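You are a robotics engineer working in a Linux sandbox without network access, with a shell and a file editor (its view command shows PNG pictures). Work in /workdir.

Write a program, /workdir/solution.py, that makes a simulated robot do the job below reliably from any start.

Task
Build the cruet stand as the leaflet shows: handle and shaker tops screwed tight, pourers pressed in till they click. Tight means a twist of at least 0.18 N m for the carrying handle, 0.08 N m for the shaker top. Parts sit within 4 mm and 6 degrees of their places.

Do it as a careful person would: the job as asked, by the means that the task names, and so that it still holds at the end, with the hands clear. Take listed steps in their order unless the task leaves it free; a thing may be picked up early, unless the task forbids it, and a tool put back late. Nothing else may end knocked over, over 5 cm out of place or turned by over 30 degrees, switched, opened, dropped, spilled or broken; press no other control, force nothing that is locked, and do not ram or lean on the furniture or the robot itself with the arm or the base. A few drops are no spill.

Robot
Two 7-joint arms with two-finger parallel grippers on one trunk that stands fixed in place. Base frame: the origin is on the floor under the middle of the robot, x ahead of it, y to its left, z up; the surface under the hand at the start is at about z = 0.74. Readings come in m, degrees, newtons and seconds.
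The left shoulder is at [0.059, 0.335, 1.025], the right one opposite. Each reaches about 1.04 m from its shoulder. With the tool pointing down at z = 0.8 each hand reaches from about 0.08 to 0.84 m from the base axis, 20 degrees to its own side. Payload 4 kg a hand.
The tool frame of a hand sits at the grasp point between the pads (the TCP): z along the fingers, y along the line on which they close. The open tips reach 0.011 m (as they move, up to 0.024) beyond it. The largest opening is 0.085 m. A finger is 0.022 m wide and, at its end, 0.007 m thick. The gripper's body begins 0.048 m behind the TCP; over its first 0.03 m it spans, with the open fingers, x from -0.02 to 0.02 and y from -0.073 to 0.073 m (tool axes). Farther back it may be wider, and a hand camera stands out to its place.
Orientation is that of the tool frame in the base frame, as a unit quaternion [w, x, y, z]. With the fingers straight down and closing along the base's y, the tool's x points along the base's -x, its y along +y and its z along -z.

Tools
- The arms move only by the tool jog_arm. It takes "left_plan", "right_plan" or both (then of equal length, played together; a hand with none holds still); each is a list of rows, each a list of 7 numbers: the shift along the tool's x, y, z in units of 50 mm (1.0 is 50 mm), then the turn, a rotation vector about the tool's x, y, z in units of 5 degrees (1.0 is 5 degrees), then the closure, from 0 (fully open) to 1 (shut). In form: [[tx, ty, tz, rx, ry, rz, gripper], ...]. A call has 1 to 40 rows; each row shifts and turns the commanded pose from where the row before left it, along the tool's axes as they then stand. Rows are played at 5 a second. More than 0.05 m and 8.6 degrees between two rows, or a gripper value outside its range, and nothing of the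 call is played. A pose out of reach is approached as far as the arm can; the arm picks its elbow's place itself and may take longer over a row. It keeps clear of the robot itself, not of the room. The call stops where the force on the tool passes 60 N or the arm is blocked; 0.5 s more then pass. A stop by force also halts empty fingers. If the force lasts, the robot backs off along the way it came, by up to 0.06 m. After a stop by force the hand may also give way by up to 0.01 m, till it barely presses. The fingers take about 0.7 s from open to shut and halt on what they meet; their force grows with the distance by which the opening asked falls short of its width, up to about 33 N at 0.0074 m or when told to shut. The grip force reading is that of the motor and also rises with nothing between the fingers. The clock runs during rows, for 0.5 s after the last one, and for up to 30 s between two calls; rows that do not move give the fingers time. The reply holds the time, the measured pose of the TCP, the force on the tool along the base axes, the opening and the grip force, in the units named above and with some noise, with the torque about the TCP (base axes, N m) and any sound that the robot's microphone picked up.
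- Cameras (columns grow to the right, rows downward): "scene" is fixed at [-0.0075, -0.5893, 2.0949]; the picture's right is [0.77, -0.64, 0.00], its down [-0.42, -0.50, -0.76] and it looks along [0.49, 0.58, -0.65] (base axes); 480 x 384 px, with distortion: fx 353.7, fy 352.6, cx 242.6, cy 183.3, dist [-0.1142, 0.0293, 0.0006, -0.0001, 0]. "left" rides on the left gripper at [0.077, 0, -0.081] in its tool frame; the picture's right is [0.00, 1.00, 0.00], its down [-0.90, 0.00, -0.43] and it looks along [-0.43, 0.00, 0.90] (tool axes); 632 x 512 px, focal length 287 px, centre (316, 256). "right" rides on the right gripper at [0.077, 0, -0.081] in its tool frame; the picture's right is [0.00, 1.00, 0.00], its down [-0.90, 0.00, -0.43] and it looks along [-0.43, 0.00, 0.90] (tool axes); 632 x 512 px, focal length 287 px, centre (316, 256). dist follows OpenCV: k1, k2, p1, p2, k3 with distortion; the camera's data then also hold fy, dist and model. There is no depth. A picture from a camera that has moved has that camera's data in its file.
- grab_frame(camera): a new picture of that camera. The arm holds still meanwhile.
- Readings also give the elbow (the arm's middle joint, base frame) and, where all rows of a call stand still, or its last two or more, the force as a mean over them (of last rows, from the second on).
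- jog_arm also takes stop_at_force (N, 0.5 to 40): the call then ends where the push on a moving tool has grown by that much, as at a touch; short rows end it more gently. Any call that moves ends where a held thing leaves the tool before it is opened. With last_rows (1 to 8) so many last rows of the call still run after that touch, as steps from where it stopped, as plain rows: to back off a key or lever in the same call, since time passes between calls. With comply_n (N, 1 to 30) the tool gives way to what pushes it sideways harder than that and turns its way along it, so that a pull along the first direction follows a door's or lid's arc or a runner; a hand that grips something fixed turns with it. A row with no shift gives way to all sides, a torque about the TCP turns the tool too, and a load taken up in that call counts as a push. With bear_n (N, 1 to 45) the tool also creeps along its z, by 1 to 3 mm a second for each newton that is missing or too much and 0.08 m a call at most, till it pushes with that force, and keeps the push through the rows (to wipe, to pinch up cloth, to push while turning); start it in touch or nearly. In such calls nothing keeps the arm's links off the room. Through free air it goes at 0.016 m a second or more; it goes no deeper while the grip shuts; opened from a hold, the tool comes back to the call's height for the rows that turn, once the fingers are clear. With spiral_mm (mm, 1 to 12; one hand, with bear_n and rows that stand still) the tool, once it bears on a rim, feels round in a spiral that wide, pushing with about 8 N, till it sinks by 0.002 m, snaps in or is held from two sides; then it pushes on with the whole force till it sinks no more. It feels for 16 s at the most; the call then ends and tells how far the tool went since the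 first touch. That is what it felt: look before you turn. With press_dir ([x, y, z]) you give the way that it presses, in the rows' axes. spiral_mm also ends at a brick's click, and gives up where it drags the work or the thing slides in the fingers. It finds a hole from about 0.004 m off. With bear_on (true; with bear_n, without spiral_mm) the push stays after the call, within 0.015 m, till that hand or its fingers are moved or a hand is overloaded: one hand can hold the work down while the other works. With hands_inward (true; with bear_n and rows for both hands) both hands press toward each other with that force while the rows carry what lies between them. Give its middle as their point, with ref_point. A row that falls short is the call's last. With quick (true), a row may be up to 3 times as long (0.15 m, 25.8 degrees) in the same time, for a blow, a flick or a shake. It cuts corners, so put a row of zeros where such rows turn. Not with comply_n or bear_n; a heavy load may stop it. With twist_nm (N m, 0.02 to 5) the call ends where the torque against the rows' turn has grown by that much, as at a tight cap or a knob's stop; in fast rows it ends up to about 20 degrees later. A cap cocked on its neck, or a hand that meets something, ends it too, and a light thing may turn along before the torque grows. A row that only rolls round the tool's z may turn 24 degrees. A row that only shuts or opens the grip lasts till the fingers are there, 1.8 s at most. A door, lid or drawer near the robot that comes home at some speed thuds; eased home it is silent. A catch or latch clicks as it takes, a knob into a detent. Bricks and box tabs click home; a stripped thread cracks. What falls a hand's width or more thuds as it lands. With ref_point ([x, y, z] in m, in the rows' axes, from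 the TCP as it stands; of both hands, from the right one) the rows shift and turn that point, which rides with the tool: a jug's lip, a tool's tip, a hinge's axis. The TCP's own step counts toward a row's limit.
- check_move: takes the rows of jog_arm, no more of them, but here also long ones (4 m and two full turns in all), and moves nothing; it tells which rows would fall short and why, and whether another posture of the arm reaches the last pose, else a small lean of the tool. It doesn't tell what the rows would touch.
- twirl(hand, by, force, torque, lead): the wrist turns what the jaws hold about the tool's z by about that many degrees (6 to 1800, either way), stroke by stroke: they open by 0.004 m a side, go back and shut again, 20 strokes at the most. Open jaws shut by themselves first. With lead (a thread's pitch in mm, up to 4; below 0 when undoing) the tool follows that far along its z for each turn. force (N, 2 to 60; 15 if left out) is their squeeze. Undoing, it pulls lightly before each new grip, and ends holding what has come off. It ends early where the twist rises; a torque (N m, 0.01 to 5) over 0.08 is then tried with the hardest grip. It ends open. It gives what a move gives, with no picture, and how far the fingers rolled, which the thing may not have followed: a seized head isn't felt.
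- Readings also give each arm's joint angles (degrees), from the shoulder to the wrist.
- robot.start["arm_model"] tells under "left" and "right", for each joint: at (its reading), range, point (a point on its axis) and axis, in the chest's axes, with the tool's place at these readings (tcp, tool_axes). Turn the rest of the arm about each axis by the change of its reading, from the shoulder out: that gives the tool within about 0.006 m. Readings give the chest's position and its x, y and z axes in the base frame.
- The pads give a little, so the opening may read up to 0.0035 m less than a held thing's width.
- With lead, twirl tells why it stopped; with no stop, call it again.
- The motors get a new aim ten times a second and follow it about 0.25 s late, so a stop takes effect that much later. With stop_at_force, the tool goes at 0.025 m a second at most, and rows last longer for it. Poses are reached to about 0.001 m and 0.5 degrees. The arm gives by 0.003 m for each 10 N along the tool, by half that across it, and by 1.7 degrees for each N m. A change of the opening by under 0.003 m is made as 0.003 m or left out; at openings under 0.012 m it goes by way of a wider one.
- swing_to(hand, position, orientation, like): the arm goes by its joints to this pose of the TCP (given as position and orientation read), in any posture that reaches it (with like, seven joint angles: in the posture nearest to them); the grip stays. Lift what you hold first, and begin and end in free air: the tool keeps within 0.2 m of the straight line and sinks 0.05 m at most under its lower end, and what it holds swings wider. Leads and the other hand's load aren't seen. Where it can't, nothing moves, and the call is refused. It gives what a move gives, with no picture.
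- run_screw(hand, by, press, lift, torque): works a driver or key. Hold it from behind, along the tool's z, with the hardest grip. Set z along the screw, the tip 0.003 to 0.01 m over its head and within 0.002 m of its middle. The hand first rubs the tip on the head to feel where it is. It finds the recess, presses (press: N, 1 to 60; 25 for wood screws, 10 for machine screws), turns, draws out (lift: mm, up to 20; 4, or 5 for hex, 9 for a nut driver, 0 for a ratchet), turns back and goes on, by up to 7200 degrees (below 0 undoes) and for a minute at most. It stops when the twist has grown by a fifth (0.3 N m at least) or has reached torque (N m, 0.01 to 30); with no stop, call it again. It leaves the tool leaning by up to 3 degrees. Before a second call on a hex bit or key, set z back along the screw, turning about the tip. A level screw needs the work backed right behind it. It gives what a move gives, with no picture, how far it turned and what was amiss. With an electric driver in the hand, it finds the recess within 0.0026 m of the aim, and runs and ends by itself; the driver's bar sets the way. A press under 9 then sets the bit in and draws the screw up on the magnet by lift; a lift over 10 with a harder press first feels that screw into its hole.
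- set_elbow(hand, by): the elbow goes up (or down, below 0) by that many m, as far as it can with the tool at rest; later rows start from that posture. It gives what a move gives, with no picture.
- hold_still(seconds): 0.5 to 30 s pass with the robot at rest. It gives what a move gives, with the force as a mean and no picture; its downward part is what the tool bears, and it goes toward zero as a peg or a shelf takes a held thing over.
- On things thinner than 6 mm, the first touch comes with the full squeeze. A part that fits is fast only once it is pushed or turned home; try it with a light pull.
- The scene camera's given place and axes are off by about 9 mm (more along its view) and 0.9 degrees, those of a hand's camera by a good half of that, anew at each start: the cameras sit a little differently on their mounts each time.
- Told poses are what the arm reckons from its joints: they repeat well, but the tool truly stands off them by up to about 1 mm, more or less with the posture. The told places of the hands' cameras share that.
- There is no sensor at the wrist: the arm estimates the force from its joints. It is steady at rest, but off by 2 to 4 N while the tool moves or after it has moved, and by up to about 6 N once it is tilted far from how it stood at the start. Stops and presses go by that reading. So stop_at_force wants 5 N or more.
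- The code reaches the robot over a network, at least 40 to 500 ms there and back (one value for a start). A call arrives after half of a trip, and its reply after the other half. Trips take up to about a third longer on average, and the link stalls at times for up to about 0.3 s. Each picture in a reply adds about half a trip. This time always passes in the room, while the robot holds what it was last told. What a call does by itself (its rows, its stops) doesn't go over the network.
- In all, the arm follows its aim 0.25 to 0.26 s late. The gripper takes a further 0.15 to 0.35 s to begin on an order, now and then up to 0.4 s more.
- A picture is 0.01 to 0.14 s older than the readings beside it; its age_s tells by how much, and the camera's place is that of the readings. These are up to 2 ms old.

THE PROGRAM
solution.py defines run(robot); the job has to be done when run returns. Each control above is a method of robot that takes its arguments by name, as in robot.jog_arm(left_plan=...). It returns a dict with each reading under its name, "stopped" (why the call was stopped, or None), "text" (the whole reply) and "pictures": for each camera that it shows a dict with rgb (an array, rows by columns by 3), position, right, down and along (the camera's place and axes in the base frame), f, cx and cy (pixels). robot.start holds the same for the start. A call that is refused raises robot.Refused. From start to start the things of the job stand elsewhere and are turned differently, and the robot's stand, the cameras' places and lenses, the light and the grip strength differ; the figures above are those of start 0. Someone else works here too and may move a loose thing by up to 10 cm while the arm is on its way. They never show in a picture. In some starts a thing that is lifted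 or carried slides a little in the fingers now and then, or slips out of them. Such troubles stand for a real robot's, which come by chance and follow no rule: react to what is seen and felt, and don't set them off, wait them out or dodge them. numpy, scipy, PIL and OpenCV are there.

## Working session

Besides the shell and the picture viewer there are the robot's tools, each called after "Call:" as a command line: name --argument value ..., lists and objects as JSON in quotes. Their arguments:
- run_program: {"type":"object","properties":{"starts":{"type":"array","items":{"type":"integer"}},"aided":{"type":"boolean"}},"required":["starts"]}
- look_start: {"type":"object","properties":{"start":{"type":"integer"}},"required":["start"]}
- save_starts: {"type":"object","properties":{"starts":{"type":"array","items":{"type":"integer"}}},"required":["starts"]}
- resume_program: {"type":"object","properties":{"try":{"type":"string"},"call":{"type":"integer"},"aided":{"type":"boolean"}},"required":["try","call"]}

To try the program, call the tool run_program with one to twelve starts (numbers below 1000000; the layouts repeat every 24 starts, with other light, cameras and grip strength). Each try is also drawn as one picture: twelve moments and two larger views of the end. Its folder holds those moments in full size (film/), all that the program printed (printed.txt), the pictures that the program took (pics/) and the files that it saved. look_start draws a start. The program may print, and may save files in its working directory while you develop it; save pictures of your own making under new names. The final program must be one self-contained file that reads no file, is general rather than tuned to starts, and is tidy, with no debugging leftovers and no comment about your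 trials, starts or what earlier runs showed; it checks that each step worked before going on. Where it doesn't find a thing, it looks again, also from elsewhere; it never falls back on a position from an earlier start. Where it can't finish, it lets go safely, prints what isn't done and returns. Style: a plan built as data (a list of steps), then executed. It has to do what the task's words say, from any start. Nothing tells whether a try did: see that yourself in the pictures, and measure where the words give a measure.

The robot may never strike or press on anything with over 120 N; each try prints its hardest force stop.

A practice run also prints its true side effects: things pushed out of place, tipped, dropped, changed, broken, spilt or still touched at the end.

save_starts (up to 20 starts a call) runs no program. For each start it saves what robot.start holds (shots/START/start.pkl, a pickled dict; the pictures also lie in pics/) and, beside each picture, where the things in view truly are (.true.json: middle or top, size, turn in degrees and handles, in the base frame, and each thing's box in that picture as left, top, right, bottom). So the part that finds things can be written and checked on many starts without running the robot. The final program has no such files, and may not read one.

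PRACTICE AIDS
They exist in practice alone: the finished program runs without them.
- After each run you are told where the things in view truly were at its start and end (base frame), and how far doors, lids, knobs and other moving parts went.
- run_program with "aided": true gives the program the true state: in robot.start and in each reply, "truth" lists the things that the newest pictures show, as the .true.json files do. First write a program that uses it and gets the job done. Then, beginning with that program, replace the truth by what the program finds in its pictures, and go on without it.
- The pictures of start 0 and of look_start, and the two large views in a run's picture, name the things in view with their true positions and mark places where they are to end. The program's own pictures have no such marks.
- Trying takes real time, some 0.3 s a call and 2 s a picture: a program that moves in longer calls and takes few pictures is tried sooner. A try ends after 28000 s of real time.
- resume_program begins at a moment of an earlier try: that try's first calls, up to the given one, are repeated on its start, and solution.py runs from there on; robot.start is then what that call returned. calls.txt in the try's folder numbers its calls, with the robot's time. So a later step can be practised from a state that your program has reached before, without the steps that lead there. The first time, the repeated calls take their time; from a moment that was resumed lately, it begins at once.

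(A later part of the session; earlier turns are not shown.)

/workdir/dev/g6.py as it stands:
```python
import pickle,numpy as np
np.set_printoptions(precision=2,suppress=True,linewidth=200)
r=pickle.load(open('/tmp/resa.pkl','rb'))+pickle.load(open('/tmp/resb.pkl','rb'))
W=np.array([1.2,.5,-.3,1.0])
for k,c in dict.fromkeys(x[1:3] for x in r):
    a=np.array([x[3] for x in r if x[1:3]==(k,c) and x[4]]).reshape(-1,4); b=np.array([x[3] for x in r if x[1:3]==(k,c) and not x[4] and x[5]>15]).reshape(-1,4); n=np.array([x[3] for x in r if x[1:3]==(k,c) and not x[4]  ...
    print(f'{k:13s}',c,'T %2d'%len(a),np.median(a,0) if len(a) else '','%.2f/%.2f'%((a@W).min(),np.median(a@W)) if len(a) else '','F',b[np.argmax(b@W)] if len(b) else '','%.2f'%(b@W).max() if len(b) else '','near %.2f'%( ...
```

```bash
cd /workdir; ls; ls src dev; wc -l src/*.py; cat src/a_shapes.py
```

```text
dev
pics
runs
shots
solution.py
src
start0
summ.py
summ2.py
v
dev:
all.py
base.py
c1.py
cal.pkl
cal0.py
data.py
g1.py
g2.py
g3.py
g4.py
g5.py
g5.sh
g6.py
gt.pkl
kin.py
lib.py
meas.py
sheet.py
t1.py
t2.py
t3.py
t4.py
t5.py
t6.py
t7.py
t8.py
x.py

src:
a_shapes.py
b_vision.py
  287 src/a_shapes.py
  303 src/b_vision.py
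  590 total
"""Builds the cruet stand as its leaflet shows.

Both hand cameras survey the table, and the parts are found by fitting their outlines to the
pictures. The stand is drawn onto the free table in front of the robot. Each step of PLAN then
fetches one part, stands it up if it lies, sets it in, fastens it and checks the result.
"""
from dataclasses import dataclass, field
from functools import cache, cached_property

import cv2
import numpy as np
from scipy.optimize import least_squares
from scipy.spatial.transform import Rotation

MM = 1e-3
TABLE = 0.74
X, Y, UP = np.eye(3)
SHUFFLE = np.random.default_rng(0)


class Trouble(Exception):
    """A step did not work out."""


# ---------------------------------------------------------------- geometry

def unit(v):
    v = np.asarray(v, float)
    return v / (np.linalg.norm(v, axis=-1, keepdims=True) + 1e-12)


def length(v):
    return np.linalg.norm(v, axis=-1)


def turn(axis, degrees):
    """Rotation matrix (or a stack of them) about an axis."""
    return Rotation.from_rotvec(unit(axis) * np.radians(degrees)[..., None]).as_matrix()


def angle(a, b):
    return np.degrees(np.arccos(np.clip(np.sum(unit(a) * unit(b), -1), -1, 1)))


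def heading(v):
    return np.degrees(np.arctan2(v[1], v[0]))


def frame(z, x):
    """Axes with this z, and with x as near to the given x as can be."""
    z = unit(z)
    y = unit(np.cross(z, x + np.array([1e-7, 2e-7, 3e-7])))
    return np.stack(np.broadcast_arrays(np.cross(y, z), y, z), -1)


def steps(first, last, most):
    """The middles of equal pieces, none longer than most."""
    count = max(1, int(np.ceil(abs(last - first) / most)))
    return first + (np.arange(count) + 0.5) / count * (last - first)


@dataclass
class Pose:
    p: np.ndarray
    R: np.ndarray = field(default_factory=lambda: np.eye(3))

    def __matmul__(self, other):
        if isinstance(other, Pose):
            return Pose(self.p + self.R @ other.p, self.R @ other.R)
        return self.p + np.asarray(other) @ self.R.T

    def inverse(self):
        return Pose(-self.p @ self.R, self.R.T)

    def shifted(self, by):
        return Pose(self.p + by, self.R)

    def turned(self, axis, degrees, about=None):
        R, about = turn(axis, degrees), self.p if about is None else about
        return Pose(about + R @ (self.p - about), R @ self.R)

    @property
    def z(self):
        return self.R[:, 2]


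# ---------------------------------------------------------------- shapes

class Lathe:
    """A turned part, given from foot to top as (height, radius, paint from there on) in mm."""

    def __init__(self, *profile):
        self.z, self.r = np.array([corner[:2] for corner in profile]).T * MM
        self.height, self.reach = self.z[-1], self.z[-1] / 2 + self.r.max() / 2
        self.middle = self.height / 2 * UP
        self.normals = unit(np.c_[np.diff(self.z), -np.diff(self.r)])
        paints = [corner[2] for corner in profile[:-1]]
        limbs, rings, skin = [], [], []
        for i, paint in enumerate(paints):
            z, r, dz, dr = self.z[i], self.r[i], *np.diff([self.z, self.r])[:, i]
            for t in steps(0, 1, 3 * MM / np.hypot(dz, dr)):
                if dz > 0:
                    limbs += [(z + t * dz, r + t * dr, dr / dz, side) for side in (-1, 1)]
                skin += [(z + t * dz, r + t * dr, a, i, PAINTS[paint].index)
                         for a in steps(-np.pi, np.pi, 3 * MM / (r + t * dr))]
            if i and (paint != paints[i - 1] or self.normals[i] @ self.normals[i - 1] < 0.8):
                rings += [(z, r, a, i) for a in steps(-np.pi, np.pi, 3 * MM / r)]
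        self.limbs, self.rings, self.skin = (np.array(rows).T for rows in (limbs, rings, skin))
        self.around = np.c_[self.skin[1] * np.cos(self.skin[2]),
                            self.skin[1] * np.sin(self.skin[2]), self.skin[0]]

    def radius(self, z):
        return np.interp(z, self.z, self.r)

    def distance(self, points):
        """From the surface, below zero inside."""
        z, r = points[..., 2, None], np.hypot(points[..., 0], points[..., 1])[..., None]
        dz, dr = np.diff(self.z), np.diff(self.r)
        t = np.clip(((z - self.z[:-1]) * dz + (r - self.r[:-1]) * dr) / (dz**2 + dr**2), 0, 1)
        gap = np.hypot(z - self.z[:-1] - t * dz, r - self.r[:-1] - t * dr).min(-1)
        return np.where(r[..., 0] < self.radius(z[..., 0]), -gap, gap)

    def hides(self, points, eye):
        ray = eye - points
        nearest = -np.sum(points[:, :2] * ray[:, :2], 1) / (np.sum(ray[:, :2]**2, 1) + 1e-12)
        t = np.c_[(self.z - points[:, 2:]) / (ray[:, 2:] + 1e-9), nearest, 1.5 * MM / length(ray)]
        limit = np.c_[np.tile(self.r, (len(t), 1)), self.radius(points[:, 2:] + t[:, -2:] * ray[:, 2:])]
        off = length(points[:, None, :2] + t[..., None] * ray[:, None, :2])
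        return ((t > 1e-3) & (t < 1) & (off < limit - 0.4 * MM)).any(1)

    def _facing(self, band, z, r, a, eye):
        out, up = self.normals[band.astype(int)].T
        return (out * (eye[0] * np.cos(a) - r) + up * (eye[2] - z)) / length(eye - self.middle)

    def outline(self, eye):
        """Points and directions of the edges that show from the eye. Faces seen at a grazing
        angle mirror what lies behind them, so their edges are left out."""
        spin = frame(UP, eye)
        eye = eye @ spin
        z, r, slope, side = self.limbs
        cos = (r + slope * (eye[2] - z)) / (eye[0] + 1e-9)
        sin = side * np.sqrt(np.maximum(1 - cos**2, 0))
        points, tangents = [np.c_[r * cos, r * sin, z]], [np.c_[slope * cos, slope * sin, side**2]]
        z, r, a, band = self.rings
        points = np.vstack(points + [np.c_[r * np.cos(a), r * np.sin(a), z]])
        tangents = np.vstack(tangents + [np.c_[-np.sin(a), np.cos(a), 0 * a]])
        facing = np.maximum(self._facing(band, z, r, a, eye), self._facing(band - 1, z, r, a, eye))
        across = length(np.cross(unit(tangents), unit(eye - points)))[:len(cos)]
        keep = np.r_[(abs(cos) < 0.95) & (across > 0.4), facing > 0.35] & ~self.hides(points, eye)
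        return points[keep] @ spin.T, tangents[keep] @ spin.T

    def faces(self, eye):
        """Rows of (point, paint): on the surface that shows from the eye, and just beside it."""
        spin = frame(UP, eye)
        eye = eye @ spin
        z, r, a, band, paint = self.skin
        keep = (self._facing(band, z, r, a, eye) > 0.55) & ~self.hides(self.around, eye)
        beside = np.c_[0 * r, np.sign(a) * (r + 4 * MM), z][self.normals[band.astype(int), 0] > 0.9]
        return (np.c_[self.around[keep] @ spin.T, paint[keep]],
                np.c_[beside @ spin.T, paint[self.normals[band.astype(int), 0] > 0.9]])


class Slab:
    """A plate with holes (x, y, radius) and posts (x, y, radius, top), in mm."""

    def __init__(self, size, paint, holes=(), posts=()):
        self.half, self.height = np.array(size[:2]) / 2 * MM, size[2] * MM
        self.middle, self.reach = self.height * UP, length(self.half)
        self.holes, self.posts = np.reshape(holes, (-1, 3)) * MM, np.reshape(posts, (-1, 4)) * MM
        a, b = self.half
        edges = [(x, side * b, self.height, 1, 0) for side in (-1, 1) for x in steps(-a, a, 6 * MM)]
        edges += [(side * a, y, self.height, 0, 1) for side in (-1, 1) for y in steps(-b, b, 6 * MM)]
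        self.skirt = np.c_[edges, np.zeros(len(edges))] * [1, 1, 0, 1, 1, 1]
        for x, y, r, z in [(*hole, self.height) for hole in self.holes] + list(self.posts):
            edges += [(x + r * np.cos(t), y + r * np.sin(t), z, -np.sin(t), np.cos(t))
                      for t in steps(0, 2 * np.pi, 3 * MM / r)]
        self.edges = np.c_[edges, np.zeros(len(edges))]
        top = np.array([(x, y, self.height) for x in steps(-a, a, 8 * MM) for y in steps(-b, b, 8 * MM)])
        self.top = top[self._inset(top) > 3 * MM]
        self.around = np.vstack([top, self.edges[:, :3], self.skirt[:, :3]])
        self.paint = PAINTS[paint].index

    def _inset(self, points):
        """How far the points lie within the plate's face."""
        beyond = abs(points[..., :2]) - self.half
        inset = -length(np.maximum(beyond, 0)) - np.minimum(beyond.max(-1), 0)
        for x, y, r in self.holes:
            inset = np.minimum(inset, length(points[..., :2] - [x, y]) - r)
        return inset

    def distance(self, points):
        z = points[..., 2]
        pairs = [(-self._inset(points), np.maximum(z - self.height, -z))]
        pairs += [(length(points[..., :2] - [x, y]) - r, z - top) for x, y, r, top in self.posts]
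        return np.min([np.hypot(np.maximum(a, 0), np.maximum(b, 0)) + np.minimum(np.maximum(a, b), 0)
                       for a, b in pairs], 0)

    def hides(self, points, eye):
        t = (self.height - points[:, 2:]) / (eye[2] - points[:, 2:])
        return (t[:, 0] > 2e-3) & (self._inset(points + t * (eye - points)) > -0.5 * MM)

    def outline(self, eye):
        edges = np.vstack([self.edges, self.skirt[self._inset(self.skirt[:, :3] + (
            eye - self.skirt[:, :3]) * self.height / eye[2]) < -1.5 * MM]])
        return edges[:, :3], edges[:, 3:]

    def faces(self, eye):
        beside = self.skirt[:, :3] * np.r_[1 + 10 * MM / self.half, 1] + self.middle
        return [np.c_[points, np.full(len(points), self.paint)] for points in (self.top, beside)]


@dataclass
class Paint:
    """Mean and spread of log brightness, log red/green and log blue/green."""
    index: int
    mean: tuple
    spread: tuple


PAINTS = {name: Paint(i, *look) for i, (name, look) in enumerate({
    "green": ((4.5, -0.26, -0.55), (0.6, 0.16, 0.2)),
    "brown": ((4.5, 0.57, -0.4), (0.5, 0.13, 0.11)),
    "white": ((5.5, 0.06, -0.14), (0.36, 0.07, 0.09)),
    "black": ((3.7, 0.07, -0.1), (0.58, 0.11, 0.11)),
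    "blue": ((4.4, -0.08, 0.16), (0.7, 0.13, 0.16)),
    "red": ((4.5, 0.72, -0.19), (0.6, 0.14, 0.08)),
    "walnut": ((4.25, 0.34, -0.33), (0.36, 0.11, 0.16)),
    "birch": ((4.85, 0.17, -0.35), (0.4, 0.08, 0.12)),
    "chrome": ((4.9, 0.07, -0.11), (0.9, 0.09, 0.09)),
}.items())}


def cruet(paint):
    return Lathe((0, 0, paint), (0, 23, paint), (52, 23, "white"), (59, 23, paint), (62, 23, paint),
                 (70, 21.5, paint), (77, 19, paint), (84, 15, paint), (89, 10.7, paint),
                 (112, 10.7, paint), (112, 5.7, "black"), (112, 0))


def shaker(paint):
    return Lathe((0, 0, paint), (0, 16.5, paint), (56, 16.5, paint), (58, 14.5, paint),
                 (58, 11.8, paint), (66, 11.8, paint), (66, 9, "black"), (66, 0))


RAIL_HOLES = [(-48, 26, 24.2), (48, 26, 24.2), (-52, -33, 17.5), (52, -33, 17.5), (0, -35, 15),
              (0, 26, 4.5), (-26, -9, 3.3), (26, -9, 3.3)]
SHAPES = {
    "red board": Slab((240, 190, 18), "red"),
    "white board": Slab((240, 200, 10), "white"),
    "leaflet": Slab((420, 305, 3), "white"),
    "stand": Slab((160, 120, 16), "walnut", posts=[(0, 26, 12.5, 44), (0, 26, 3.8, 68),
                                                   (-26, -9, 6, 44), (26, -9, 6, 44)]),
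    "rail": Slab((160, 120, 8), "walnut", holes=RAIL_HOLES),
    "oil cruet": cruet("green"),
    "vinegar cruet": cruet("brown"),
    "salt shaker": shaker("white"),
    "pepper shaker": shaker("black"),
    "pot": Lathe((0, 0, "blue"), (0, 14, "blue"), (54, 14, "blue"), (54, 10.5, "birch"),
                 (62, 7, "birch"), (65, 3, "birch"), (66, 0)),
    "handle": Lathe((0, 0, "chrome"), (0, 12.5, "chrome"), (18, 12.5, "chrome"), (24, 5, "chrome"),
                    (100, 5, "walnut"), (100, 8, "walnut"), (107, 15, "walnut"),
                    (121, 15, "walnut"), (127, 10, "walnut"), (127, 0)),
    "pourer": Lathe((0, 0, "black"), (0, 5, "black"), (12, 5, "chrome"), (12, 10.5, "chrome"),
                    (22, 10.5, "chrome"), (26, 3.7, "chrome"), (52, 2.2, "chrome"), (52, 0)),
    "top": Lathe((0, 0, "chrome"), (0, 15, "chrome"), (12, 15, "chrome"), (17, 11, "chrome"), (17, 0)),
}


@dataclass(eq=False)
class Thing:
    kind: str
    pose: Pose

    @property
    def shape(self):
        return SHAPES[self.kind]

    @property
    def middle(self):
        return self.pose @ self.shape.middle

    def distance(self, points):
        return self.shape.distance(self.pose.inverse() @ points)

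    def hides(self, points, eye):
        back = self.pose.inverse()
        return self.shape.hides(back @ points, back @ eye)
```

```bash
cd /workdir; cat src/b_vision.py
```

```text
# ---------------------------------------------------------------- pictures

def camera_pose(picture):
    axes = np.array([picture["right"], picture["down"], picture["along"]]).T
    return Pose(np.array(picture["position"]), Rotation.from_matrix(axes).as_matrix())


def lens(picture):
    return np.array([[picture["f"], 0, picture["cx"] - 0.5], [0, picture["f"], picture["cy"] - 0.5],
                     [0, 0, 1]])


def sample(image, pixels):
    flat = np.nan_to_num(pixels.reshape(len(pixels), -1, 2)).astype(np.float32)
    found = cv2.remap(image, flat, None, cv2.INTER_LINEAR, borderMode=cv2.BORDER_REPLICATE)
    return found.reshape(pixels.shape[:-1] + image.shape[2:])


class View:
    """A picture with the corrected place of its camera."""

    def __init__(self, picture, mount, tint, covered):
        camera = camera_pose(picture) @ mount
        self.rgb, self.eye, self.matrix = picture["rgb"], camera.p, lens(picture) @ camera.R.T
        self.tint, self.free = tint, np.ones(self.rgb.shape[:2], np.uint8)
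        for corners in covered:
            cv2.fillConvexPoly(self.free, cv2.convexHull(np.int32(self.project(corners)[0])), 0)
        self.free = cv2.erode(self.free, np.ones((5, 5), np.uint8), borderValue=0)

    def project(self, points):
        h = (points - self.eye) @ self.matrix.T
        depth = np.maximum(h[..., 2:], 1e-3)
        return h[..., :2] / depth, depth

    def index(self, pixels):
        """Where the pixels lie in a flattened map; those outside come to lie on its rim."""
        rows, columns = self.free.shape
        u, v = np.clip(pixels[..., 0] + 0.5, 0, columns - 1), np.clip(pixels[..., 1] + 0.5, 0, rows - 1)
        return v.astype(np.int32) * columns + u.astype(np.int32)

    def shows(self, points, things=()):
        seen = self.free.ravel()[self.index(self.project(points)[0])] > 0
        for thing in things:
            seen &= ~thing.hides(points, self.eye)
        return seen

    @cached_property
    def maps(self):
        """Flattened maps: of the edges' direction, blurred much and little, and of each paint."""
        zoom = np.clip(0.3 / (self.eye[2] - TABLE), 1, 2)
        smooth = cv2.GaussianBlur(self.rgb * np.float32(self.tint), (0, 0), 0.7 * zoom)
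        tone = np.log(smooth + 25)
        du, dv = (cv2.Sobel(tone, -1, *order, scale=zoom / 8) for order in ((1, 0), (0, 1)))
        uu, vv, uv = (np.einsum("ijk,ijk->ij", a, b) for a, b in ((du, du), (dv, dv), (du, dv)))
        grain = np.dstack([vv - uu, -2 * uv]) / (uu + vv + 0.07**2)[..., None]
        grains = [np.int8(127 * cv2.GaussianBlur(grain, (0, 0), blur * zoom)).reshape(-1, 2) for blur in (2.5, 0.8)]
        red, green, blue = np.log(smooth + 8).reshape(-1, 3).T
        looks = (red + green + blue) / 3, red - green, blue - green
        paints = [np.exp(-0.5 * sum(((a - m) / s)**2 for a, m, s in zip(looks, paint.mean, paint.spread)))
                  for paint in PAINTS.values()]
        busy = cv2.GaussianBlur(np.sqrt(uu + vv), (0, 0), 2.5 * zoom).ravel()
        paints[PAINTS["chrome"].index] *= busy**2 / (busy**2 + 0.05**2)
        return grains, np.uint8(255 * np.array(paints))

    def edges(self, points, tangents, reach):
        """For each model edge: how far across it the picture has one (pixels), how strong that is,
        and how many pixels it moves across for a shift of the point."""
        pixels, depth = self.project(points)
        slopes = (self.matrix[:2] - pixels[:, :, None] * self.matrix[2]) / depth[:, :, None]
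        along = unit(np.einsum("nij,nj->ni", slopes, tangents))
        across = along[:, ::-1] * [1, -1]
        offsets = np.arange(-reach - 1.5, reach + 1.6, 0.5)
        grid = (pixels[:, None, None] + offsets[:, None, None] * across[:, None, None]
                + np.array([-1.5, 0, 1.5])[:, None] * along[:, None, None])
        tone = np.log(sample(self.rgb.astype(np.float32), grid) + 25)
        middle = tone.mean(2)
        rise = length(middle[:, 3:-1] + middle[:, 4:] - middle[:, 1:-3] - middle[:, :-4]) / 3
        rise -= 0.5 * length(tone[:, 2:-2, 2] - tone[:, 2:-2, 0]) / 3
        offsets = offsets[2:-2]
        left, peak, right = rise[:, :-2], rise[:, 1:-1], rise[:, 2:]
        merit = np.where((peak >= left) & (peak > right), peak / (abs(peak) + 0.08), 0)
        best = np.argmax(merit * np.exp(-0.5 * (offsets[1:-1] / reach)**2), 1)
        left, peak, right, merit = (a[np.arange(len(best)), best] for a in (left, peak, right, merit))
        shift = offsets[1:-1][best] + 0.25 * (right - left) / np.maximum(2 * peak - left - right, 1e-6) * (merit > 0)
        return shift, np.maximum(merit, 0), np.einsum("ni,nij->nj", across, slopes)


def visible_outline(thing, view, others):
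    points, tangents = thing.shape.outline(thing.pose.inverse() @ view.eye)
    points, tangents = thing.pose @ points, tangents @ thing.pose.R.T
    near = [other for other in others if other is not thing and length(np.cross(
        other.middle - thing.middle, unit(view.eye - thing.middle))) < other.shape.reach + thing.shape.reach]
    seen = view.shows(points, near)
    return points[seen], tangents[seen]


def refine(thing, views, others, leeway, axes=np.eye(3), reaches=(5, 3, 2, 2)):
    """Fits the thing's outline to the views. leeway is how far it may lie from its present pose:
    mm along and degrees about the axes. Returns the fitted thing and how much of it is confirmed."""
    others = [other for other in others if other is not thing]
    stiffness = np.kron(np.eye(2), axes) / np.r_[np.array(leeway[:3]) * MM, np.radians(leeway[3:])]
    stiffness, moved = stiffness @ stiffness.T, np.zeros(6)
    thing, confirmed = Thing(thing.kind, thing.pose), 0
    for reach in reaches:
        found, middle = [], thing.middle
        for view in views:
            points, tangents = visible_outline(thing, view, others)
            if len(points) > 8:
                shift, merit, slope = view.edges(points, tangents, reach)
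                found.append(np.c_[shift, merit, slope, np.cross(points - middle, slope)])
        if not found:
            return thing, 0
        found = np.vstack(found)
        shift, merit, slope, step = found[:, 0], found[:, 1], found[:, 2:], np.zeros(6)
        for spread in (1, 0.6, 0.4, 0.3):
            weight = merit**2 / (1 + ((shift - slope @ step) / (spread * reach))**2)**2 / 4
            step = np.linalg.solve(slope.T * weight @ slope + stiffness,
                                   slope.T @ (weight * shift) - stiffness @ moved)
        moved += step
        thing.pose = thing.pose.turned(step[3:], np.degrees(length(step[3:])), middle).shifted(step[:3])
        confirmed = np.mean(merit * np.exp(-0.5 * (shift - slope @ step)**2))
    return thing, confirmed


# ---------------------------------------------------------------- finding things

@dataclass
class Cue:
    """A blob that gives a thing away: its paint, its radius, its station on the thing's axis, its
    height above the floor (all mm) and the tilt of that axis."""
    paint: str
    radius: float
    station: float
    above: float
    tilt: float = 0


CUES = {
    "red board": [Cue("red", 70, 18, 18)],
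    "white board": [Cue("white", 90, 10, 10)],
    "leaflet": [Cue("white", 130, 0, 132, 60)],
    "stand": [Cue("walnut", 60, 16, 16)],
    "rail": [Cue("walnut", 60, 8, 20), Cue("walnut", 60, 8, 8)],
    "oil cruet": [Cue("green", 22, 75, 75), Cue("green", 22, 35, 25, 90)],
    "vinegar cruet": [Cue("brown", 22, 75, 75), Cue("brown", 22, 35, 25, 90)],
    "salt shaker": [Cue("black", 9, 66, 66), Cue("white", 17, 30, 18, 90)],
    "pepper shaker": [Cue("black", 16, 56, 56), Cue("black", 17, 30, 18, 90)],
    "pot": [Cue("blue", 14, 42, 42), Cue("blue", 14, 27, 14, 90)],
    "handle": [Cue("walnut", 15, 114, 114), Cue("walnut", 15, 114, 15, 90), Cue("chrome", 12, 9, 13, 90)],
    "pourer": [Cue("chrome", 10, 24, 12), Cue("chrome", 10, 24, 24), Cue("black", 6, 6, 10.5, 90),
               Cue("chrome", 10, 18, 10.5, 90)],
    "top": [Cue("chrome", 14, 15, 15), Cue("chrome", 14, 2, 15, 180), Cue("chrome", 14, 8, 15, 90)],
}


@cache
def templates(kind):
    """Samples of the outline, of the faces and from beside them, for each angle of view."""
    shape, table = SHAPES[kind], []
    for slant in steps(0, 180, 6) if isinstance(shape, Lathe) else [0]:
        eye = shape.middle + turn(Y, slant) @ UP * (0.3 if slant else 30)
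        groups = np.hstack(shape.outline(eye)), *shape.faces(eye)
        table.append([rows[np.int32(steps(0, len(rows), len(rows) / count + 1e-9))]
                      for rows, count in zip(groups, (40, 20, 12))])
    return [np.float32(group) for group in zip(*table)]


def sight(kind, points, views, others):
    """For each view, how much it counts for things of this kind at these points."""
    ranges = np.array([length(points - view.eye) for view in views])
    if isinstance(SHAPES[kind], Slab):
        return (ranges < 0.55) / ranges**2
    weights = np.array([view.shows(points, others) for view in views]) * (ranges < 0.65) / ranges**2
    return weights * (weights >= np.sort(weights, 0)[-min(7, len(views))])


def agreement(kind, feet, axes, views, weights, sharp):
    """How well each of many poses agrees with the views: in its edges, in the paint of its faces,
    and in that paint not going on beside it."""
    shape, (outline, faces, beside) = SHAPES[kind], templates(kind)
    groups = np.repeat(np.eye(3, dtype=np.float32), [t.shape[1] for t in (outline, faces, beside)], 0)
    total, counts = np.zeros((len(feet), 3)), np.tile(3 * groups.sum(0), (len(feet), 1))
    for view, weight in zip(views, weights):
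        seen = np.flatnonzero(weight)
        if not len(seen):
            continue
        R, row = axes[seen], np.zeros(len(seen), int)
        if isinstance(shape, Lathe):
            ray = view.eye - feet[seen] - R @ shape.middle
            R, row = frame(R[..., 2], ray), np.minimum(angle(R[..., 2], ray) // 6, 29).astype(int)
        to_image = np.float32(view.matrix @ R).transpose(0, 2, 1)
        points = np.concatenate([outline[..., :3], faces[..., :3], beside[..., :3]], 1)[row] @ to_image
        points += np.float32((feet[seen] - view.eye) @ view.matrix.T)[:, None]
        pixels = points[..., :2] / np.maximum(points[..., 2:], 1e-3)
        index, count, (grains, paints) = view.index(pixels), outline.shape[1], view.maps
        tangents = outline[row, :, 3:] @ to_image
        u, v = np.moveaxis(tangents[..., :2] - pixels[:, :count] * tangents[..., 2:], -1, 0)
        grain = grains[sharp][index[:, :count]]
        edges = (grain[..., 0] * (u * u - v * v) + grain[..., 1] * (2 * u * v)) / (u * u + v * v + 1e-9)
        colours = paints[np.int32(np.c_[faces[..., 3], beside[..., 3]])[row], index[:, count:]]
        free = view.free.ravel()[index] * np.float32(weight[seen, None])
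        total[seen] += (np.c_[edges / 127, colours / np.float32(255)] * free) @ groups
        counts[seen] += free @ groups
    return total / counts


def floor_under(points, things):
    height = np.full(points.shape[:-1], TABLE)
    for thing in things:
        if thing.kind in ("red board", "white board", "stand", "rail"):
            local = (points[..., :2] - thing.pose.p[:2]) @ thing.pose.R[:2, :2]
            above = (abs(local) < thing.shape.half + 3 * MM).all(-1)
            height = np.where(above, np.maximum(height, thing.middle[2]), height)
    return height


def blobs(cue, area, views, others, count, peaks_only):
    """The places in the area (low and high corner) that look most like the cue."""
    cell = np.clip(cue.radius / 3, 3, 20) * MM
    grid = np.stack(np.meshgrid(*[steps(low, high, cell) for low, high in zip(*area)]), -1)
    grid = np.dstack([grid, floor_under(grid, others) + cue.above * MM])
    total, weights = np.zeros(grid.shape[:2]), np.full(grid.shape[:2], 4.0)
    for view in views:
        pixels, depth = view.project(grid)
        index = view.index(pixels)
        weight = view.free.ravel()[index] / depth[..., 0]**2
        total += weight * view.maps[1][PAINTS[cue.paint].index][index]
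        weights += weight
    near, wide = (cv2.GaussianBlur(total / weights, (0, 0), k * cue.radius * MM / cell) for k in (0.5, 1.4))
    merit = near - wide * (1 if peaks_only else 0.3)
    if peaks_only:
        merit *= merit == cv2.dilate(merit, np.ones((3, 3)))
    spots = grid.reshape(-1, 3)[np.argsort(-merit.ravel())[:3 * count]]
    for thing in others:
        spots = spots[thing.distance(spots) > 0.3 * min(cue.radius, 15) * MM]
    return spots[:count]


def leeway_of(thing):
    if thing.kind == "leaflet":
        return 20, 20, 0.5, 0.2, 0.2, 5
    return (8, 8, 0.4, 0.05, 0.05, 5) if abs(thing.pose.z[2]) > 0.999 else (8, 8, 4, 5, 5, 8)


def climb(kind, cue, spots, axes, weights, views, others):
    """Shifts and turns poses stepwise about the cue's spot to where they agree best with the views,
    dropping the poorer ones on the way. Returns the best few that differ."""
    flat, lying = isinstance(SHAPES[kind], Slab), cue.tilt == 90
    moves = np.eye(5)[[0, 1] + [2, 3] * lying + [4] * (flat or lying)]
    for share in (0, 1, 1, 0.6, 0.6, 0.4, 0.4, 0.25) + flat * (0.12, 0.12):
        tried = np.vstack([np.zeros(5), moves, -moves])[:None if share else 1] * share
        stride = (16 if flat else 5) * MM
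        spots = (spots[:, None] + stride * tried[:, :3] @ frame(UP, axes[..., 0]).transpose(0, 2, 1)).reshape(-1, 3)
        axes = (turn(UP, 8 * tried[:, 4]) @ axes[:, None] @ turn(X, 8 * tried[:, 3])).reshape(-1, 3, 3)
        if not lying:
            spots[:, 2] = floor_under(spots, others) + cue.above * MM
        feet, sharp = spots - axes[..., 2] * cue.station * MM, int(0 < stride * share < 2.5 * MM)
        marks = agreement(kind, feet, axes, views, np.repeat(weights, len(tried), 1), sharp)
        merit = (marks @ [2 - 0.8 * sharp, 0.5, -0.3]).reshape(-1, len(tried))
        alive = np.argsort(-merit.max(1))[:max(16, int(0.75 * len(merit))) if share else 150]
        chosen = alive * len(tried) + merit.argmax(1)[alive]
        spots, feet, axes, weights = spots[chosen], feet[chosen], axes[chosen], weights[:, alive]
    found, merit = [], merit.max(1)[alive]
    for i in np.flatnonzero(merit >= merit[0] - 0.25):
        if all(length(feet[i] - thing.pose.p) > 6 * MM for thing in found):
            found.append(Thing(kind, Pose(feet[i], axes[i])))
    return found[:4]


def shake_up(thing, views, others):
    """Tries a lying thing end for end, and slid along and tipped."""
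    cue = Cue("", 0, thing.shape.height / 2 / MM, 0, 90)
    level = frame(thing.pose.z, np.cross(UP, thing.pose.z))
    variants = [(thing.middle + slide * thing.pose.z + lift * UP, level @ turn(X, tip) @ turn(Y, flip))
                for slide in steps(-15 * MM, 15 * MM, 6 * MM) for lift in (0, 6 * MM)
                for tip in (-14, 0, 14) for flip in (0, 180)]
    spots, axes = map(np.array, zip(*variants))
    weights = np.repeat(sight(thing.kind, thing.middle[None], views, others), len(spots), 1)
    return climb(thing.kind, cue, spots, axes, weights, views, others)[:2]


def candidates(kind, cue, area, views, others):
    flat, lying = isinstance(SHAPES[kind], Slab), cue.tilt == 90
    yaws = steps(-120, -60, 10) if kind == "leaflet" else steps(0, 360, 12 if flat or lying else 360)
    seeds = blobs(cue, area, views, others, 40 if lying else 4000 // len(yaws), peaks_only=lying)
    if not len(seeds):
        return []
    axes = np.tile(turn(UP, yaws) @ turn(X, cue.tilt), (len(seeds), 1, 1))
    weights = np.repeat(sight(kind, seeds, views, others), len(yaws), 1)
    found = climb(kind, cue, np.repeat(seeds, len(yaws), 0), axes, weights, views, others)
    if lying:
        apart = [a for i, a in enumerate(found) if all(length(a.middle - b.middle) > 0.03 for b in found[:i])]
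        found = [variant for thing in apart[:2] for variant in shake_up(thing, views, others)]
    return found


def judge(thing, views, others):
    """Fits the thing to the views; returns it with a mark for how well they bear it out."""
    weights = sight(thing.kind, thing.middle[None], views, others)
    thing, confirmed = refine(thing, [v for v, w in zip(views, weights) if w], others, leeway_of(thing))
    return np.r_[agreement(thing.kind, thing.pose.p[None], thing.pose.R[None], views, weights, 1)[0], confirmed], thing
```

```bash
cd /workdir; cat dev/lib.py dev/c1.py dev/g1.py dev/g5.py dev/g5.sh
```

```text
import sys,glob,json,pickle,time,os
import numpy as np
np.set_printoptions(precision=4,suppress=True,linewidth=200)
exec(compile(''.join(open(f).read() for f in sorted(glob.glob('/workdir/src/[a-z]_*.py'))),'/workdir/dev/all.py','exec'))
open('/workdir/dev/all.py','w').write(''.join(open(f).read() for f in sorted(glob.glob('/workdir/src/[a-z]_*.py'))))
NAMES={'cruet stand':'stand','holed rail':'rail','green oil cruet':'oil cruet','brown vinegar cruet':'vinegar cruet','white salt shaker':'salt shaker','black pepper shaker':'pepper shaker','blue toothpick pot':'pot','carrying handle':'handle','pourer':'pourer','shaker top':'top','red drying board':'red board','white cruet board':'white board','cruet stand leaflet':'leaflet'}
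def load_survey(s):
    d=glob.glob(f'/workdir/runs/01[56]_start{s}')[0]
    D=pickle.load(open(d+'/survey.pkl','rb'))
    fs=[f for f in sorted(glob.glob(d+'/pics/*.png')) if '/000_' not in f]
    for v,f in zip(D['views'],fs): v['pic']['rgb']=cv2.imread(f)[:,:,::-1].copy()
    T=[]
    for t in D['truth']:
        t['kind']=NAMES.get(t['name'])
        if t['kind'] and all(u['kind']!=t['kind'] or np.linalg.norm(np.array(t['centre'])-u['centre'])>.005 for u in T): T.append(t)
    return D['views'],T
def tool_of(read,side):
    w,x,y,z=read[side+'_orientation']; return Pose(np.array(read[side+'_position']),Rotation.from_quat([x,y,z,w]).as_matrix())
def hcat(ims):
    h=max(i.shape[0] for i in ims); return np.hstack([cv2.copyMakeBorder(i,0,h-i.shape[0],0,3,0) for i in ims])
def vcat(ims):
    w=max(i.shape[1] for i in ims); return np.vstack([cv2.copyMakeBorder(i,0,3,0,w-i.shape[1],0) for i in ims])
def grid(ims,c): return vcat([hcat(ims[i:i+c]) for i in range(0,len(ims),c)])
def overlay(view,things,others=(),size=240,txt='',around=None,pad=1.15,gain=1.0):
    t=things[0]
    uv=view.project(t.pose@t.shape.around if around is None else around)[0]; c=(uv.max(0)+uv.min(0))/2; h=(uv.max(0)-uv.min(0)).max()/2*pad+3
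    k=size/(2*h); M=np.array([[k,0,size/2-k*c[0]],[0,k,size/2-k*c[1]]])
    im=cv2.warpAffine(view.rgb[:,:,::-1],M,(size,size),flags=cv2.INTER_CUBIC)
    im=(255*(im/255.)**(1/gain)).astype(np.uint8)
    for t in things:
        P,_=visible_outline(t,view,others)
        for q in view.project(P)[0]@M[:,:2].T+M[:,2]:
            if np.all(abs(q)<5000): cv2.circle(im,(int(q[0]*16),int(q[1]*16)),12,(255,255,0),-1,cv2.LINE_AA,4)
    cv2.putText(im,txt,(2,12),0,.42,(0,255,255),1,cv2.LINE_AA)
    return im
import sys; sys.path.insert(0,'/workdir/dev')
from data import *
TABLE=.74
def matches(pics):
    sift=cv2.SIFT_create(1200,contrastThreshold=0.01,enable_precise_upscale=True)
    F=[]
    for p in pics:
        g=cv2.cvtColor(p['rgb'],cv2.COLOR_RGB2GRAY)
        R,C=pose(p)
        u,v=np.meshgrid(np.arange(632)+.5,np.arange(512)+.5)
        d=np.dstack([(u-p['cx'])/p['f'],(v-p['cy'])/p['f'],np.ones_like(u)])@R.T
        X=C+d*((TABLE-C[2])/d[...,2])[...,None]
        m=((d[...,2]<-.5)&(X[...,0]>.22)&(X[...,0]<.8)&(abs(X[...,1])<.6)).astype(np.uint8)
        m[315:,:215]=0; m[315:,415:]=0; m[430:]=0
        k,dd=sift.detectAndCompute(g,m)
        uv=np.array([q.pt for q in k])+0.5
        F.append((np.c_[(uv-[p['cx'],p['cy']])/p['f'],np.ones(len(uv))],dd))
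    bf=cv2.BFMatcher(); I=[];J=[];A=[];B=[]
    for i in range(len(pics)):
        for j in range(i):
            for a,b in bf.knnMatch(F[i][1],F[j][1],2):
                if a.distance<0.75*b.distance: I.append(i);J.append(j);A.append(F[i][0][a.queryIdx]);B.append(F[j][0][a.trainIdx])
    return [np.array(x) for x in(I,J,A,B)]
def solve(pics,M,freez=False):
    I,J,A,B=M
    P=[pose(p) for p in pics];Rs=np.array([p[0] for p in P]);Cs=np.array([p[1] for p in P])
    def res(x):
        R=Rs@Rot.from_rotvec(x[:3]).as_matrix();C=Cs+Rs@x[3:6]; z=TABLE+(x[6] if freez else 0)
        a=np.einsum('nij,nj->ni',R[I],A);b=np.einsum('nij,nj->ni',R[J],B)
        return ((C[I]+a*((z-C[I,2])/a[:,2])[:,None])-(C[J]+b*((z-C[J,2])/b[:,2])[:,None]))[:,:2]*1000
    x=np.zeros(7 if freez else 6)
    for th in (50,15,5,2.5):
        ok=np.linalg.norm(res(x),axis=1)<th
        x=least_squares(lambda x:res(x)[ok].ravel(),x,loss='cauchy',f_scale=th/5,x_scale=.01).x
    return x,ok.sum(),np.median(np.linalg.norm(res(x)[ok],axis=1))
out={}
for s in range(24):
    V,T=survey(s)
    for h in('left','right'):
        pics=[v['pic'] for v in V if v['side']==h]
        t=time.time();M=matches(pics);x,n,e=solve(pics,M);t=time.time()-t
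        y,_,e2=solve(pics,M,True)
        out[s,h]=x
        fing=[round(float(p['rgb'][440:480,20:80].mean())) for p in pics]
        if s<12: print(s,h[0],len(M[0]),n,round(e,2),round(e2,2),np.degrees(x[:3]).round(2),(x[3:]*1e3).round(1),'d',((y[3:6]-x[3:])*1e3).round(1),round(y[6]*1e3,1),round(t,1))
pickle.dump(out,open('dev/cal.pkl','wb'))
print(np.std(list(out.values()),0),np.mean(list(out.values()),0))
exec(open('/workdir/dev/lib.py').read())
CAL=pickle.load(open('/workdir/dev/cal.pkl','rb'))
def boxes(tool,w=.085):
    B=[]
    for s in(-1,1):
        for (x,y0,y1,z0,z1) in[(11,w*500,w*500+14,-28,12),(19,w*500-8,76,-70,-24)]:
            B.append(tool@(np.array([(a,s*b,c) for a in(-x,x) for b in(y0,y1) for c in(z0,z1)])*MM))
    return B
def views_of(s):
    V,T=load_survey(s); out=[]
    for v in V:
        x=CAL[s,v['side']]
        out.append(View(v['pic'],Pose(x[3:6],Rotation.from_rotvec(x[:3]).as_matrix()),None,boxes(tool_of(v['read'],v['side']))))
    P=np.array([(x,y,TABLE) for x in steps(.25,.8,.01) for y in steps(-.55,.55,.01)])
    for vs in(out[:8],out[8:]):
        A=np.vstack([sample(v.rgb,v.project(P[v.shows(P)])[0][None])[0].astype(float) for v in vs])
        w=A[:,0]/(A[:,2]+1); lo,hi=np.percentile(w,[55,85]); tint=np.array([185,145,100])/np.median(A[(w>lo)&(w<hi)],0)
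        for v in vs: v.tint=tint
    return out,T
def best_views(views,p,n=6):
    vs=[v for v in views if v.shows(np.array([p]))[0]]
    return sorted(vs,key=lambda v:length(v.eye-p))[:n]
if __name__=='__main__':
  GT={}
  for s in range(24):
    views,T=views_of(s); things=[]; line=''
    for t in T:
        if t['kind']=='leaflet': continue
        sh=SHAPES[t['kind']]; c=np.array(t['centre'])
        if isinstance(sh,Slab):
            yaw=t['yaw']+(90 if 'board' in t['kind'] else 0)
            th=Thing(t['kind'],Pose(np.r_[c[:2],t['foot_top_z'][0]],turn(UP,yaw)))
        elif t['tilt']<5: th=Thing(t['kind'],Pose(c-sh.middle))
        else:
            best=[]
            vs=best_views(views,c,4)
            for yaw in t['yaw']+(np.arange(0,360,15) if t['kind']=='handle' else np.array([90,-90])):
                z=turn(UP,yaw)@turn(Y,t['tilt'])@UP
                best.append(refine(Thing(t['kind'],Pose(c-z*sh.height/2,frame(z,UP))),vs,[],(1,1,1,1,1,20),reaches=(8,6,4,2,2)))
            th=max(best,key=lambda b:b[1])[0]; th.pose=th.pose.shifted(c-th.middle)
        things.append(th)
    out=[]
    for th in things:
        lying=th.pose.z[2]<.9
        f,sc=refine(th,best_views(views,th.middle,8),[o for o in things if o is not th],(5,5,5,5,5,5) if lying else (5,5,5,.1,.1,5))
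        out.append((th,f,sc))
    GT[s]=[(a.kind,a.pose.p,a.pose.R,b.pose.p,b.pose.R,c,a.middle,b.middle) for a,b,c in out]
  pickle.dump(GT,open('/workdir/dev/gt.pkl','wb'))
  for k in SHAPES:
    for ly in(0,1):
        E=np.array([[*(g[7]-g[6])*1e3,g[5]] for s in GT for g in GT[s] if g[0]==k and (g[2][2,2]<.9)==ly])
        if len(E): print(k,ly,len(E),'mean',E.mean(0).round(2),'sd',E.std(0).round(2),'max',abs(E[:,:3]).max(0).round(1),'minscore',E[:,3].min().round(2))
exec(open('/workdir/dev/g1.py').read().split("if __name__")[0])
GT=pickle.load(open('/workdir/dev/gt.pkl','rb'))
ORDER=['red board','white board','leaflet','rail','stand','oil cruet','vinegar cruet','pot','pepper shaker','salt shaker','handle','top','pourer']
AREA=((.3,-.65),(1.05,.5))
def truth_things(s,T):
    G=[Thing(g[0],Pose(g[1],g[2])) for g in GT[s]]
    for t in T:
        if t['kind']=='leaflet':
            P=Pose(np.r_[t['centre'][:2],TABLE],turn(UP,t['yaw'])); G.append(Thing('leaflet',P@Pose(np.array([0,-.0965+.076,.132]),turn(X,60))))
    return G
def err(th,G):
    k=th.kind
    e=[(length(g.middle-th.middle)*1e3,angle(g.pose.z,th.pose.z) if isinstance(th.shape,Lathe) else angle(g.pose.R[:,0],th.pose.R[:,0]),i) for i,g in enumerate(G) if g.kind==k]
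    d,a,i=min(e) if e else (0,0,-1)
    return d,(min(a,180-a) if 'board' in k else a),i
if __name__=='__main__':
  res=[]
  for s in map(int,sys.argv[2:]):
    views,T=views_of(s); G=truth_things(s,T)
    for n,k in enumerate(ORDER):
        things=[g for g in G if ORDER.index(g.kind)<n]; got=set()
        for ci,cue in enumerate(CUES[k]):
            t1=time.time()
            for th in candidates(k,cue,AREA,views,things):
                f,th=judge(th,views,things); d,a,i=err(th,G); ok=d<(15 if k=='leaflet' else 5) and a<6
                res.append((s,k,ci,f,ok,d,a,th.middle,time.time()-t1,i))
                if ok: got.add(i)
        for i,g in enumerate(G):
            if g.kind==k and i not in got: print(s,k,'MISSED',g.middle.round(3),'lying' if g.pose.z[2]<.9 else '',[(round(r[5]),round(r[6])) for r in res if r[:2]==(s,k) and r[9]==i and r[5]<30][:3],flush=True)
  pickle.dump(res,open(f'/tmp/res{sys.argv[1]}.pkl','wb'))
export OMP_NUM_THREADS=1 OPENBLAS_NUM_THREADS=1
python3 dev/g5.py a $(seq 0 11) & python3 dev/g5.py b $(seq 12 23); wait
python3 dev/g6.py
```

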